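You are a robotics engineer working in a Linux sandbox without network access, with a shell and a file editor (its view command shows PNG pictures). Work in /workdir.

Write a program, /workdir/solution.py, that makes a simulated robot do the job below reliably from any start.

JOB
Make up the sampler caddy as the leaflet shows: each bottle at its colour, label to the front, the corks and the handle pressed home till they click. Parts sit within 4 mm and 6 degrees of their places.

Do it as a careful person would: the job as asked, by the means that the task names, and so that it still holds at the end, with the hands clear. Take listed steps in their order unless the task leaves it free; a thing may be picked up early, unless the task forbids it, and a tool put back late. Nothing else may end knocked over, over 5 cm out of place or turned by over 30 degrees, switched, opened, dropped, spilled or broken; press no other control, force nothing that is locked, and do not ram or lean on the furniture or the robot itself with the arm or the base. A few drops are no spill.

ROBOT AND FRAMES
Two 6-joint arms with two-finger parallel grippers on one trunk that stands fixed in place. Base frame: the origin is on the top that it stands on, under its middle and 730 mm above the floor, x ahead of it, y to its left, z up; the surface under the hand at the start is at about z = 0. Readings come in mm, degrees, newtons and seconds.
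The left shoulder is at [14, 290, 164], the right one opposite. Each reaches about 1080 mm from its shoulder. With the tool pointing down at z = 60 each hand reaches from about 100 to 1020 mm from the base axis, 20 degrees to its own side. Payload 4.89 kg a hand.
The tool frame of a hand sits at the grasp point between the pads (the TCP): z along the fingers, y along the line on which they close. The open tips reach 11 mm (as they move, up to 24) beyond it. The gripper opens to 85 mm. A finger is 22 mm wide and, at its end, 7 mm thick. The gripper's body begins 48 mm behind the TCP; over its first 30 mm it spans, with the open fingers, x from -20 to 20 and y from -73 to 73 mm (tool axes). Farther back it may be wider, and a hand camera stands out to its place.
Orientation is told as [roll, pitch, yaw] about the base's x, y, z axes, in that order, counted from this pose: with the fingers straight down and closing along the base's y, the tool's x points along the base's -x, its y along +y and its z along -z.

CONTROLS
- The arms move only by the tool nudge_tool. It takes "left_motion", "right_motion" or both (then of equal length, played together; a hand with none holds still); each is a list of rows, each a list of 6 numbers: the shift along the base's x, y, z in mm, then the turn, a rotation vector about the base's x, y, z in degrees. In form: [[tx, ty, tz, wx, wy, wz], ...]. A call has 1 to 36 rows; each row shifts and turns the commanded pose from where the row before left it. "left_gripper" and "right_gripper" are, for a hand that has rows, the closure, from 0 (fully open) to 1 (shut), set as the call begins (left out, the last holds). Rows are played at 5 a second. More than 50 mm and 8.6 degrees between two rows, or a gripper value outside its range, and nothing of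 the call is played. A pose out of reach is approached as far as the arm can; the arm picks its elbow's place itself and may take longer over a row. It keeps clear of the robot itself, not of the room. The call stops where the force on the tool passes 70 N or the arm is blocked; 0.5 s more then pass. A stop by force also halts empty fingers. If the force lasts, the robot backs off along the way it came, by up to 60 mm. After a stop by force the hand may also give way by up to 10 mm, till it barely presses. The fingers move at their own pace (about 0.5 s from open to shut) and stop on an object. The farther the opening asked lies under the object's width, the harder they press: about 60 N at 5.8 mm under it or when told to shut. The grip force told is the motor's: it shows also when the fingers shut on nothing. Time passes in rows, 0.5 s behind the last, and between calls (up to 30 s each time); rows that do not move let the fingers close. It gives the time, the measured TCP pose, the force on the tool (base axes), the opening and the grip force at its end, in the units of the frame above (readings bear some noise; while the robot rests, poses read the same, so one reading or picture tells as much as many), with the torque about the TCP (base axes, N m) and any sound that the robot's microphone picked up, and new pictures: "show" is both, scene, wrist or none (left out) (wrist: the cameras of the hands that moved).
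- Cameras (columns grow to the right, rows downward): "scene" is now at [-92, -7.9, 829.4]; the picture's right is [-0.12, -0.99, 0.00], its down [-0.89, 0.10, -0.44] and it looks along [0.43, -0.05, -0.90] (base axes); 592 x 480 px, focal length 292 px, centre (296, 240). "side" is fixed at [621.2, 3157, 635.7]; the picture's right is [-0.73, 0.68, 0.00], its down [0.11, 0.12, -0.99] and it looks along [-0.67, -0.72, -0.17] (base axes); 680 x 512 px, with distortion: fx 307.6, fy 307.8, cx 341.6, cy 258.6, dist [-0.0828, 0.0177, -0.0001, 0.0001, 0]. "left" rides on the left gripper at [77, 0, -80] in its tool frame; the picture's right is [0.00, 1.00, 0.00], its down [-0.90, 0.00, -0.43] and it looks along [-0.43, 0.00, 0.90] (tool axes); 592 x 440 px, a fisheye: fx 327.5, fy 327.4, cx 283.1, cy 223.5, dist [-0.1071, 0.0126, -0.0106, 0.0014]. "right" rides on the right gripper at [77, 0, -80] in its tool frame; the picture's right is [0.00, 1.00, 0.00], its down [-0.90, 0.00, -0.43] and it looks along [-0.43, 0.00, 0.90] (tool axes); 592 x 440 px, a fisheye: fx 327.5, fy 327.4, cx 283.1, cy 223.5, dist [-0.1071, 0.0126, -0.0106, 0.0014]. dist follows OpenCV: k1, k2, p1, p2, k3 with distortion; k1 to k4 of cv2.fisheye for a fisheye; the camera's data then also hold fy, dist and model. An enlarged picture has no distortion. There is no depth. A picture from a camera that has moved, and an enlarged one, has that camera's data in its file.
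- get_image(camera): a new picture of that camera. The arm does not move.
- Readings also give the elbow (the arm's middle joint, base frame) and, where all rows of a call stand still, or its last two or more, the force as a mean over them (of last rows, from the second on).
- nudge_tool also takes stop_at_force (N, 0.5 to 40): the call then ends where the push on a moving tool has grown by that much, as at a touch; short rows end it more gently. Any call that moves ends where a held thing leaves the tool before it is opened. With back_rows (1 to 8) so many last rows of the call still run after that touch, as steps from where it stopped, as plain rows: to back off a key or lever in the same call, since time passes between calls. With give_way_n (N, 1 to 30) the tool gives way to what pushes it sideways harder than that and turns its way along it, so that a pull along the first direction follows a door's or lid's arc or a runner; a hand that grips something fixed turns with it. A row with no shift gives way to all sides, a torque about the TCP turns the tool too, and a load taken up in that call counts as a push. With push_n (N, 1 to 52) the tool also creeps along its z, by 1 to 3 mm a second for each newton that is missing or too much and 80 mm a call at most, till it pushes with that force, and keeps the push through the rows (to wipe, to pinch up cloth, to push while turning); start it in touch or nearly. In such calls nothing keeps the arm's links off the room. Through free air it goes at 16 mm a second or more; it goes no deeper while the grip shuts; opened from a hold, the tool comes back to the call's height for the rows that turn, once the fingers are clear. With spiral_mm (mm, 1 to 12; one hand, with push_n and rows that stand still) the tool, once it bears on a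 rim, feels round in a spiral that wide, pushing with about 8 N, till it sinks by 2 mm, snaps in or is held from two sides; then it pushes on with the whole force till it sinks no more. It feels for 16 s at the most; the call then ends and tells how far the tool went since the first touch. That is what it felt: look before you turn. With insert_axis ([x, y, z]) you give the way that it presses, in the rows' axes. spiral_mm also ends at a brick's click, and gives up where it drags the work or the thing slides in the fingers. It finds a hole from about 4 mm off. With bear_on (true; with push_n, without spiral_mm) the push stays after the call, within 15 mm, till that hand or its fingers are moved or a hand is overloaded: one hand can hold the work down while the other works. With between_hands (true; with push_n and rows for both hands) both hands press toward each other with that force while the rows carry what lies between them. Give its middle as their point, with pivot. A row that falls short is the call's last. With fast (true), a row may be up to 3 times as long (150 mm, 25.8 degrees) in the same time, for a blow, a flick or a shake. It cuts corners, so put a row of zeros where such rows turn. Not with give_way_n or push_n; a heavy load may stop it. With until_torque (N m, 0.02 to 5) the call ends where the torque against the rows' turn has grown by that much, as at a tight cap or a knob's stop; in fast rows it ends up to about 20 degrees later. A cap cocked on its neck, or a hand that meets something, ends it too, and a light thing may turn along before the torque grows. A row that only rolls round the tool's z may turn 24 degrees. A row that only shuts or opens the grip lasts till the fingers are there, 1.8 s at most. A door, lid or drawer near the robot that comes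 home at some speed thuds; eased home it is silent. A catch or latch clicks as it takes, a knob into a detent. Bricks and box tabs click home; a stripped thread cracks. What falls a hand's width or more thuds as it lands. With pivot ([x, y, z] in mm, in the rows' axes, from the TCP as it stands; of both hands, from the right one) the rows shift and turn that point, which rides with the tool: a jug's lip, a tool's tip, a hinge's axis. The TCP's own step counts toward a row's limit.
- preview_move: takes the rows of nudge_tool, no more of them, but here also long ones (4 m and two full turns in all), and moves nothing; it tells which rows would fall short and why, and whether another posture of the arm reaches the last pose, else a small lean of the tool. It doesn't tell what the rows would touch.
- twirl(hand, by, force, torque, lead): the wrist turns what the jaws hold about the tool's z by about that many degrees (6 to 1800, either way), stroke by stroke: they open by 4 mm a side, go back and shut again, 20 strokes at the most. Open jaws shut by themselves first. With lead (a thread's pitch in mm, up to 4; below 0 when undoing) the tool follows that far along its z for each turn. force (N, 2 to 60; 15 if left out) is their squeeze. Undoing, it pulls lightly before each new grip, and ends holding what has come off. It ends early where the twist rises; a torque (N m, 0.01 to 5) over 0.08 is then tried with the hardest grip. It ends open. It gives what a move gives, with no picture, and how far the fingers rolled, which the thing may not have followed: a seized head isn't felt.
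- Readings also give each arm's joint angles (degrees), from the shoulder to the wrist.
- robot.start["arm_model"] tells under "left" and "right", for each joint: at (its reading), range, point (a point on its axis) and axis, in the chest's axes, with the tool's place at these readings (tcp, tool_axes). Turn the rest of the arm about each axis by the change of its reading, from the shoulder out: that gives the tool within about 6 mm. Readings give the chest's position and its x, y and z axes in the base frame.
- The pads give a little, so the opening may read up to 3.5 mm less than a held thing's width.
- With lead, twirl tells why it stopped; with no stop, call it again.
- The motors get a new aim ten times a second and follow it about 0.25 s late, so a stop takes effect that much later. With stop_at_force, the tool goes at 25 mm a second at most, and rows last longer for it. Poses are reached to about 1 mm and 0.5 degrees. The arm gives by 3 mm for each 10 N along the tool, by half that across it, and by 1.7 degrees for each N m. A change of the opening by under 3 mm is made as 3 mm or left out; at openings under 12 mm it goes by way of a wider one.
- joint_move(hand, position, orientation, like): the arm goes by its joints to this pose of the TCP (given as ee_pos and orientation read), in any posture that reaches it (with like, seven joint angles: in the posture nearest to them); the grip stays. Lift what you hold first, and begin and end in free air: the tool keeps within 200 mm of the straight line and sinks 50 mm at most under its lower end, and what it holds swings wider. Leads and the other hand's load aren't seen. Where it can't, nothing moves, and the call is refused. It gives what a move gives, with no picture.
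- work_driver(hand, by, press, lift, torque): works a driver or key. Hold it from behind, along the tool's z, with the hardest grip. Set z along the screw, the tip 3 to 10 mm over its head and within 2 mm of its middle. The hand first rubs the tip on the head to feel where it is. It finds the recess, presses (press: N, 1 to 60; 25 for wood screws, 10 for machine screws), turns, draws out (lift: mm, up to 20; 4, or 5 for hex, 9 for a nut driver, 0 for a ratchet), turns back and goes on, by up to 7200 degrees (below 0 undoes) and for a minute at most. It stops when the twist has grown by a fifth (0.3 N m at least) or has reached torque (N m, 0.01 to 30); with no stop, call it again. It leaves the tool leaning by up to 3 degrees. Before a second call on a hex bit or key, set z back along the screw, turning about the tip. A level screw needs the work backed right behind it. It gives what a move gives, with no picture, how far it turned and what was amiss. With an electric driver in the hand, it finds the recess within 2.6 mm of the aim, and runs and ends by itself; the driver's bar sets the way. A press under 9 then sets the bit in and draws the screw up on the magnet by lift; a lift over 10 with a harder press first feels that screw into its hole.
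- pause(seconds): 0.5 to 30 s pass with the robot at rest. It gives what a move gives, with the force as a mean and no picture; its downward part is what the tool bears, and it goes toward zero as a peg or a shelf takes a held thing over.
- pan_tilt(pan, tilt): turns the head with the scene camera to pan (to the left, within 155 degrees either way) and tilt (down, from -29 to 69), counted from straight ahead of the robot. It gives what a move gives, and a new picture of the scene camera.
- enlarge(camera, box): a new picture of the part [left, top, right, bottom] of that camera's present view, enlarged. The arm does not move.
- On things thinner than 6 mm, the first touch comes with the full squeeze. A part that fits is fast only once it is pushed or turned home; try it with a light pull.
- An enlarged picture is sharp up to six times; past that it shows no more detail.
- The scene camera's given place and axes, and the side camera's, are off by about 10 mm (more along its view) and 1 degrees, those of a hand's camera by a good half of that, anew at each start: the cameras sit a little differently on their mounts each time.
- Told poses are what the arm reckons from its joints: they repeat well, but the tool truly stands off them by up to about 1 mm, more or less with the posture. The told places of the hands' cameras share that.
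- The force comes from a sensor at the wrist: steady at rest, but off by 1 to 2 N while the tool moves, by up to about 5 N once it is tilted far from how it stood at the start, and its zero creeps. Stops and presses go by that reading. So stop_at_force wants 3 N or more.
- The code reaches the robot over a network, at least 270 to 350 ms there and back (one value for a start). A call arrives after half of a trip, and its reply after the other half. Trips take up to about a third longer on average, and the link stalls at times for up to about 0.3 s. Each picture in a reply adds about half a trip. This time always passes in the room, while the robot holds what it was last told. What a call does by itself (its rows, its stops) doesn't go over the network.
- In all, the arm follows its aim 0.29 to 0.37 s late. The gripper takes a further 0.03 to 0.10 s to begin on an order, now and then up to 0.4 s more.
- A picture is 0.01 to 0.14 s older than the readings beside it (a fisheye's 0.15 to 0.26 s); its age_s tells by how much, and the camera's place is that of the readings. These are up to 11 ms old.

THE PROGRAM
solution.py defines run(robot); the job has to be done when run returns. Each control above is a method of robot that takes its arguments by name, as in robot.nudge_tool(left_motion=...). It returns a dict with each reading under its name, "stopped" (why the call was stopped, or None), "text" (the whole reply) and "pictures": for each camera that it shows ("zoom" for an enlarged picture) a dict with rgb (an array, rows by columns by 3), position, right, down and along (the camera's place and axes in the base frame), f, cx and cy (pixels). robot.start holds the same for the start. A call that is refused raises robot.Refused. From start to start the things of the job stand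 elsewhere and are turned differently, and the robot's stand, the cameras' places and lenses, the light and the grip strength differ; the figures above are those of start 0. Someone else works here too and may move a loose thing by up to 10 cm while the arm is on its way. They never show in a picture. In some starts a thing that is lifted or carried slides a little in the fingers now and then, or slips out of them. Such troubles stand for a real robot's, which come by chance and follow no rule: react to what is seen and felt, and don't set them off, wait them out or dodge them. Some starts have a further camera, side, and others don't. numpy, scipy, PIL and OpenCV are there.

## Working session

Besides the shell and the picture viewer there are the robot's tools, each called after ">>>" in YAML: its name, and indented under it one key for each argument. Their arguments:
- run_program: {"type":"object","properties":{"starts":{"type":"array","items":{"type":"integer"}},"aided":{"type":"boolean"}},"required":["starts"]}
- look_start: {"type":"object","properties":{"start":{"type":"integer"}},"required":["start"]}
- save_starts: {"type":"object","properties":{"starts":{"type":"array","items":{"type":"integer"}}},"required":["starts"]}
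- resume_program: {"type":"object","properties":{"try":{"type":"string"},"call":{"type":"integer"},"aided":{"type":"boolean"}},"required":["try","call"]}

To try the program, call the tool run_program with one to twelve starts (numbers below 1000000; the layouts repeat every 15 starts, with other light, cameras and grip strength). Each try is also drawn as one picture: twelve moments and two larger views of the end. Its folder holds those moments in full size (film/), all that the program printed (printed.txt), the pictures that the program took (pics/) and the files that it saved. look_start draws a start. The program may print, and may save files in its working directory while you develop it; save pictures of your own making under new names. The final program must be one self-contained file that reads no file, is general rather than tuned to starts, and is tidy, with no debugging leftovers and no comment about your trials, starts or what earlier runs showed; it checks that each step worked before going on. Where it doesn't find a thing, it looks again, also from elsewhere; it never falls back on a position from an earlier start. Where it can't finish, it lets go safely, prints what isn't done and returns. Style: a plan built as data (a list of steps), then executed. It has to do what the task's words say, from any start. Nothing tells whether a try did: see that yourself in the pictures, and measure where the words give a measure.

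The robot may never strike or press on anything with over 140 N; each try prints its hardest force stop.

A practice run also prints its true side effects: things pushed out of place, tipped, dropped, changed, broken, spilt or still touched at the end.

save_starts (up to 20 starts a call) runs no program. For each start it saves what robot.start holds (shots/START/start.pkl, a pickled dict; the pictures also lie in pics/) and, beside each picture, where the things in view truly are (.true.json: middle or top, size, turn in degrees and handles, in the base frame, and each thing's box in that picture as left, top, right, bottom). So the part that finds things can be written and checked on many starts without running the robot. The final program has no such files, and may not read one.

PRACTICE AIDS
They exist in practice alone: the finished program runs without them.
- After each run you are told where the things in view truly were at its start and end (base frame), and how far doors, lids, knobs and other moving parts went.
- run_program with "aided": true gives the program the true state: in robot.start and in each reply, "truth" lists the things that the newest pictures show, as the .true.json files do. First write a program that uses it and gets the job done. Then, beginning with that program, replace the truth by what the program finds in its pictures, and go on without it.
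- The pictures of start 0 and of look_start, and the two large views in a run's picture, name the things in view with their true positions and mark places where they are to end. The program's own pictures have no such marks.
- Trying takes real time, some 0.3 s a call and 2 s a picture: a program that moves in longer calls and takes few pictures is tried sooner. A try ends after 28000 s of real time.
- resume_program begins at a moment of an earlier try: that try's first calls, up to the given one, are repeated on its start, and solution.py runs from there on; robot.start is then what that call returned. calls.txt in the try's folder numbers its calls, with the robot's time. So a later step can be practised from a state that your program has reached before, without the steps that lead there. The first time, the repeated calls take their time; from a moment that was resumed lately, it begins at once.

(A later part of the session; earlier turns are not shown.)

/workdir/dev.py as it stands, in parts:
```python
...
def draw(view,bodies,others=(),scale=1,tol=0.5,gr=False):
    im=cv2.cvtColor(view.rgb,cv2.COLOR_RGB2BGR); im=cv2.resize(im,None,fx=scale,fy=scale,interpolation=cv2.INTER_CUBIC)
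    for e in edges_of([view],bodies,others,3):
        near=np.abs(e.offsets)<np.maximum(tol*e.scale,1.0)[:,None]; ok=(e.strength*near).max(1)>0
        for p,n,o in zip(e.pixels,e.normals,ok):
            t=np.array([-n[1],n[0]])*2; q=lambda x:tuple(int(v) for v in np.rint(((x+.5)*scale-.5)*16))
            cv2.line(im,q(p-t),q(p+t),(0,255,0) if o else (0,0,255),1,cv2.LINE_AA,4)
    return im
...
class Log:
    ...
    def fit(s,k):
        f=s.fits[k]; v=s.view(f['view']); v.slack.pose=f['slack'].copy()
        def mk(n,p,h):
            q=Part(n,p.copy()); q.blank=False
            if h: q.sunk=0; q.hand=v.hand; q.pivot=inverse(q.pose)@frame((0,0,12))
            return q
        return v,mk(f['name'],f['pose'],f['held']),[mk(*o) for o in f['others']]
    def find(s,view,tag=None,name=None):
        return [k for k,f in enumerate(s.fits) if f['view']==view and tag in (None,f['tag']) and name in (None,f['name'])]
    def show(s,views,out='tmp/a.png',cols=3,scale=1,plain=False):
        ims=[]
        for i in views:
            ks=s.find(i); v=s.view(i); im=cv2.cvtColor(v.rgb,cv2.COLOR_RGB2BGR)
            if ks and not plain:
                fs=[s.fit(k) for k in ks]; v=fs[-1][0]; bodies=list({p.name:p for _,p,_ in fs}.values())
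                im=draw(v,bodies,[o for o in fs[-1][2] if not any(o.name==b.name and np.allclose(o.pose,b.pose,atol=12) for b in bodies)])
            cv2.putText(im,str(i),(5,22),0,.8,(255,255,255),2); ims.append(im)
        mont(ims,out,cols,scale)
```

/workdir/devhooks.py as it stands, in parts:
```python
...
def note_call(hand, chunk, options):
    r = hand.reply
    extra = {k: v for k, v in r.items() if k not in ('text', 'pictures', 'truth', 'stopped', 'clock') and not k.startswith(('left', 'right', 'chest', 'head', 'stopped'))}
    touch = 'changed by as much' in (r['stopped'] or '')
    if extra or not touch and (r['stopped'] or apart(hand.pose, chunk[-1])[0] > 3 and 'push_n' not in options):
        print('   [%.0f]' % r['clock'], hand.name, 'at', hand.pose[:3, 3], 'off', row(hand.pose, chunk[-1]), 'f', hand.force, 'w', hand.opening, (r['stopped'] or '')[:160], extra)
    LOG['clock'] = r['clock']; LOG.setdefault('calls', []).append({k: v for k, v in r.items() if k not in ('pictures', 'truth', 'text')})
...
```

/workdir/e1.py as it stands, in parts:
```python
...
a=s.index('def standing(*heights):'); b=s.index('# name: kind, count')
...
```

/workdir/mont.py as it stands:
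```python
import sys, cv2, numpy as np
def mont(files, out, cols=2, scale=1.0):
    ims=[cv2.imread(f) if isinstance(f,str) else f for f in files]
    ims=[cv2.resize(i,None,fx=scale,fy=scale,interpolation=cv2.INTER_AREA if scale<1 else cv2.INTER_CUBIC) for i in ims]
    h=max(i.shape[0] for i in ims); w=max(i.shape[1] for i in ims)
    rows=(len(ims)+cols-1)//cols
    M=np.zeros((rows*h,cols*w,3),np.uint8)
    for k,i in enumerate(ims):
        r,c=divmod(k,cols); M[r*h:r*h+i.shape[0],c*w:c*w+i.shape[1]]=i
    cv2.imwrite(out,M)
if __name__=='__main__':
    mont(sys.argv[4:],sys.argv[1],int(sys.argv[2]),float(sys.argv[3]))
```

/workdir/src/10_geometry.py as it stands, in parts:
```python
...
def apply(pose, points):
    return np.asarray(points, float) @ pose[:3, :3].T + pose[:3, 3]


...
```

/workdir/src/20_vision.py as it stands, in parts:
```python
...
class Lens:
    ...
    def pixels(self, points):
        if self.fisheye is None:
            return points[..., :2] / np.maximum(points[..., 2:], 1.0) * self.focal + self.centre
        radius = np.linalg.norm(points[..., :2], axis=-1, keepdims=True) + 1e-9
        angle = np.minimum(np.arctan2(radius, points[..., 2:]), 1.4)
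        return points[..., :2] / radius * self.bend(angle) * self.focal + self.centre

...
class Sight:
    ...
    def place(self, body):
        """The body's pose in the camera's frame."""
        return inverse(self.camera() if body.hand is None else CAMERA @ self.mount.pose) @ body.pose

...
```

```bash
cd /workdir && cat > pf.sh <<'EOF'
#!/bin/bash
# pf.sh RUN FROM_PATTERN NLINES [width]
awk -v p="$2" '$0~p{f=1} f' runs/$1/full.txt | grep -v 'NEW PLACE\|     fits' | sed 's/stopped in row/row/; s/; the commanded pose is now the measured one//; s/it sank and bears again, or is held from two sides/SANK/; s/  */ /g; s/vs truth/vt/' | head -$3 | cut -c1-${4:-150}
EOF
chmod +x pf.sh; for r in 48 56; do echo == $r; ./pf.sh 015_start$r FUMBLE 42; done
```

```text
== 48
FUMBLE divider
fit the divider at -47 mm: fumbled
 PREVIEW left hand would fall short: row 1, 2, 3, 4 (row 1: the arm would meet the other arm; short by 7.0 mm and 0.0 degrees; another posture of the 
 PREVIEW left hand would fall short: row 1, 2, 3 (row 1: the arm would meet the other arm; short by 13.0 mm and 0.0 degrees; another posture of the ar
 PREVIEW left hand would fall short: row 1, 2, 3, 4 (row 1: the arm would meet the other arm; short by 7.0 mm and 0.0 degrees; another posture of the 
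 PREVIEW left hand would fall short: row 1, 2, 3, 4 (row 1: the arm would meet the other arm; short by 9.0 mm and 0.0 degrees; another posture of the 
 PREVIEW left hand would fall short: row 1, 2, 3, 4 (row 1: the arm would meet the other arm; short by 7.0 mm and 0.0 degrees; another posture of the 
 PREVIEW left hand would fall short: row 1, 2, 3 (row 1: the arm would meet the other arm; short by 12.0 mm and 0.0 degrees; another posture of the ar
 PREVIEW left hand would fall short: row 1, 2, 3 (row 1: the arm would meet the other arm; short by 12.0 mm and 0.0 degrees; another posture of the ar
 PREVIEW left hand would fall short: row 1, 2, 3, 4 (row 1: the arm would meet the other arm; short by 7.0 mm and 0.0 degrees; another posture of the 
 PREVIEW left hand would fall short: row 1, 2, 3, 5, 6, 7, 8, 9, 10, 11, 12, 13, 14 (row 1: the arm would meet the other arm; short by 13.0 mm and 0.0
 PREVIEW left hand would fall short: row 1, 2, 3, 4 (row 1: the arm would meet the other arm; short by 9.0 mm and 0.0 degrees; another posture of the 
 PREVIEW left hand would fall short: row 1, 2, 3, 4 (row 1: the arm would meet the other arm; short by 7.0 mm and 0.0 degrees; another posture of the 
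 PREVIEW left hand would fall short: row 1, 2, 3, 4, 5, 6, 7 (row 1: the arm would meet the other arm; short by 5.0 mm and 2.0 degrees; no clear postu
fit the divider at -47 mm: the left hand cannot get there
 PREVIEW left hand would fall short: row 1, 2, 3 (row 1: the arm would meet the other arm; short by 13.0 mm and 0.0 degrees; another posture of the ar
 PREVIEW left hand would fall short: row 1, 2, 3, 4 (row 1: the arm would meet the other arm; short by 7.0 mm and 0.0 degrees; another posture of the 
 PREVIEW left hand would fall short: row 1, 2, 3 (row 1: the arm would meet the other arm; short by 13.0 mm and 0.0 degrees; another posture of the ar
 PREVIEW left hand would fall short: row 1, 2, 3 (row 1: the arm would meet the other arm; short by 13.0 mm and 0.0 degrees; another posture of the ar
 PREVIEW left hand would fall short: row 1, 2, 3, 4 (row 1: the arm would meet the other arm; short by 7.0 mm and 0.0 degrees; another posture of the 
 PREVIEW left hand would fall short: row 1, 2, 3, 4 (row 1: the arm would meet the other arm; short by 7.0 mm and 0.0 degrees; another posture of the 
 PREVIEW left hand would fall short: row 1, 2, 3, 4 (row 1: the arm would meet the other arm; short by 7.0 mm and 0.0 degrees; another posture of the 
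 PREVIEW left hand would fall short: row 1, 2, 3 (row 1: the arm would meet the other arm; short by 13.0 mm and 0.0 degrees; another posture of the ar
 PREVIEW left hand would fall short: row 1, 2, 3, 10, 11, 12, 13, 14, 15, 16, 17, 18, 19, 20, 21, 22, 23, 24, 25, 26, 27, 28, 29 (row 1: the arm would
 PREVIEW left hand would fall short: row 1, 2, 3 (row 1: the arm would meet the other arm; short by 12.0 mm and 0.0 degrees; another posture of the ar
 PREVIEW left hand would fall short: row 1, 2, 3, 4 (row 1: the arm would meet the other arm; short by 7.0 mm and 0.0 degrees; another posture of the 
 PREVIEW left hand would fall short: row 1, 2, 3, 4 (row 1: the arm would meet the other arm; short by 7.0 mm and 0.0 degrees; another posture of the 
fit the divider at -47 mm: the left hand cannot get there
 PREVIEW left hand would fall short: row 1, 2, 3 (row 1: the arm would meet the other arm; short by 13.0 mm and 0.0 degrees; another posture of the ar
 PREVIEW left hand would fall short: row 1, 2, 3, 4 (row 1: the arm would meet the other arm; short by 7.0 mm and 0.0 degrees; another posture of the 
 PREVIEW left hand would fall short: row 1, 2, 3 (row 1: the arm would meet the other arm; short by 13.0 mm and 0.0 degrees; another posture of the ar
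 PREVIEW left hand would fall short: row 1, 2, 3 (row 1: the arm would meet the other arm; short by 13.0 mm and 0.0 degrees; another posture of the ar
 PREVIEW left hand would fall short: row 1, 2, 3, 4 (row 1: the arm would meet the other arm; short by 7.0 mm and 0.0 degrees; another posture of the 
 PREVIEW left hand would fall short: row 1, 2, 3, 4 (row 1: the arm would meet the other arm; short by 7.0 mm and 0.0 degrees; another posture of the 
 PREVIEW left hand would fall short: row 1, 2, 3, 4 (row 1: the arm would meet the other arm; short by 7.0 mm and 0.0 degrees; another posture of the 
 PREVIEW left hand would fall short: row 1, 2, 3 (row 1: the arm would meet the other arm; short by 13.0 mm and 0.0 degrees; another posture of the ar
 PREVIEW left hand would fall short: row 1, 2, 3, 10, 11, 12, 13, 14, 15, 16, 17, 18, 19, 20, 21, 22, 23, 24, 25, 26, 27, 28, 29 (row 1: the arm would
 PREVIEW left hand would fall short: row 1, 2, 3 (row 1: the arm would meet the other arm; short by 12.0 mm and 0.0 degrees; another posture of the ar
 PREVIEW left hand would fall short: row 1, 2, 3, 4 (row 1: the arm would meet the other arm; short by 7.0 mm and 0.0 degrees; another posture of the 
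 PREVIEW left hand would fall short: row 1, 2, 3, 4 (row 1: the arm would meet the other arm; short by 7.0 mm and 0.0 degrees; another posture of the 
fit the divider at -47 mm: the left hand cannot get there
 PREVIEW left hand would fall short: row 1, 2, 3 (row 1: the arm would meet the other arm; short by 13.0 mm and 0.0 degrees; another posture of the ar
== 56
FUMBLE divider
fit the divider at 0 mm: fumbled
 PREVIEW left hand would fall short: row 7, 8, 9, 10, 11, 12, 13, 14, 15 (row 7: the arm would meet the other arm; short by 4.0 mm and 2.0 degrees; no
 spot divider 0.089 [ 289.91 -367.53 37.18] [1. 8.18] vt [ -4.09 -74.53 0.18]
 spot divider 0.068 [ 338.38 -351.51 36.91] [1. 7.91] vt [ 44.38 -58.51 -0.09]
 spot divider 0.202 [ 348.96 -273.12 23.47] [ 0.06 21.79] vt [-1.04 0.88 -0.53]
 spot divider 0.118 [ 286.32 -267.4 24.37] [ 0.14 20.22] vt [ -7.68 25.6 -12.63]
 spot divider 0.094 [ 298.06 -327.19 9.48] [0.06 7.68] vt [ 4.06 -34.19 -27.52]
 spot divider 0.504 [ 348.96 -273.4 24.68] [ 0.05 23.19] vt [-1.04 0.6 0.68]
 [237] v25 inspect divider q=0.93 [ 320.12 -270.83 23.19] vt [-1.04 0.6 0.68] yaw 3.2 tilt 87
choose divider 28.34 left 58.0 lean 26 65 [200. 40. 24.]
 [256] left at [ 338.5 -304. 198. ] off [ 4.2 -7.89 1.38 -0.28 0.05 0.16] f [-0.6 -2.2 1.4] w 72.8 {}
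fit the divider at 0 mm: the left hand did not get through: None
choose divider 27.92 left 58.0 lean 26 65 [200. 40. 24.]
 [264] left at [ 340.1 -305.2 198. ] off [ 2.6 -6.69 1.38 0.13 0.12 0.1 ] f [-0.5 -1. 1.3] w 72.8 {}
fit the divider at 0 mm: the left hand did not get through: None
choose divider 27.92 left 58.0 lean 26 65 [200. 40. 24.]
 [272] left at [ 340.3 -306.3 197.7] off [ 2.4 -5.59 1.68 0.33 0.2 0.14] f [-0.3 -1.1 0.8] w 72.8 {}
fit the divider at 0 mm: the left hand did not get through: None
choose divider 27.92 left 58.0 lean 26 65 [200. 40. 24.]
 [279] left at [ 340.9 -306.5 198.5] off [ 1.8 -5.39 0.88 0.43 0.19 0.24] f [-0.7 -1.1 0.9] w 72.8 {}
fit the divider at 0 mm: the left hand did not get through: None
choose divider 27.92 left 58.0 lean 26 65 [200. 40. 24.]
 [287] left at [ 341.1 -306.6 198.1] off [ 1.6 -5.29 1.28 0.43 0.19 0.24] f [-0.4 -1.7 1.2] w 72.8 {}
fit the divider at 0 mm: the left hand did not get through: None
choose divider 27.92 left 58.0 lean 26 65 [200. 40. 24.]
 [296] left at [ 341.2 -307.2 197.5] off [ 1.5 -4.69 1.88 0.54 0.27 0.29] f [-0.5 -1.4 1.2] w 72.8 {}
fit the divider at 0 mm: the left hand did not get through: None
choose divider 27.92 left 58.0 lean 26 65 [200. 40. 24.]
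 [304] left at [ 341.2 -307.2 197.6] off [ 1.5 -4.69 1.78 0.54 0.27 0.29] f [-0.5 -1.3 1.2] w 72.8 {}
fit the divider at 0 mm: the left hand did not get through: None
choose divider 27.92 left 58.0 lean 26 65 [200. 40. 24.]
 [312] left at [ 341.5 -308.4 198. ] off [ 1.2 -3.49 1.38 0.84 0.25 0.19] f [-0.3 -0.9 1.4] w 72.8 {}
 [318] v26 rest divider q=0.85 [ 320.01 -272.47 23.23] moved [ 0.39 1.5 0.04 -0. 0. 0.18] vt [-1.13 -0.94 0.72] yaw 3.4 tilt 87
 grasp error [ 0.75 1.29 1.37 -0.05 0.08 -0.02] 57.5 56.6 [-1. -1. 4.7]
fit the divider at 0 mm: the divider has to be set down and taken afresh
 PREVIEW left hand would fall short: row 24, 25, 26, 27, 28, 29, 30, 31, 32, 33, 34, 35, 36 (row 24: the arm would meet the robot's body; short by 4.0
 set down divider [240. 80. 24.] [np.float64(13.3), np.float64(13.3), np.float64(13.3)]
 [344] v27 held divider q=0.96 [240. 79.58 57.74] moved [-0.69 0.97 -0.28 0.79 0.83 -0.46] vt [ 0.67 -1.29 1.61] yaw -0.1 tilt 90 SLIDE [-0.17 0.54 -1
 down at [-0.14 -0.39 1.23 -0.12 -0.01 0.01] [-0.5 -2. 3.2]
 [352] left at [183.4 46.1 57.6] off [-1.57 -4.01 2.53 -0.02 -0.04 -0.09] f [ 0. -2.3 2.5] w 68.0 {}
 PREVIEW left hand would fall short: row 1, 2, 3, 4, 5, 6, 7, 8 (row 1: the arm would meet the other arm; short by 6.0 mm and 0.0 degrees; another pos
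```

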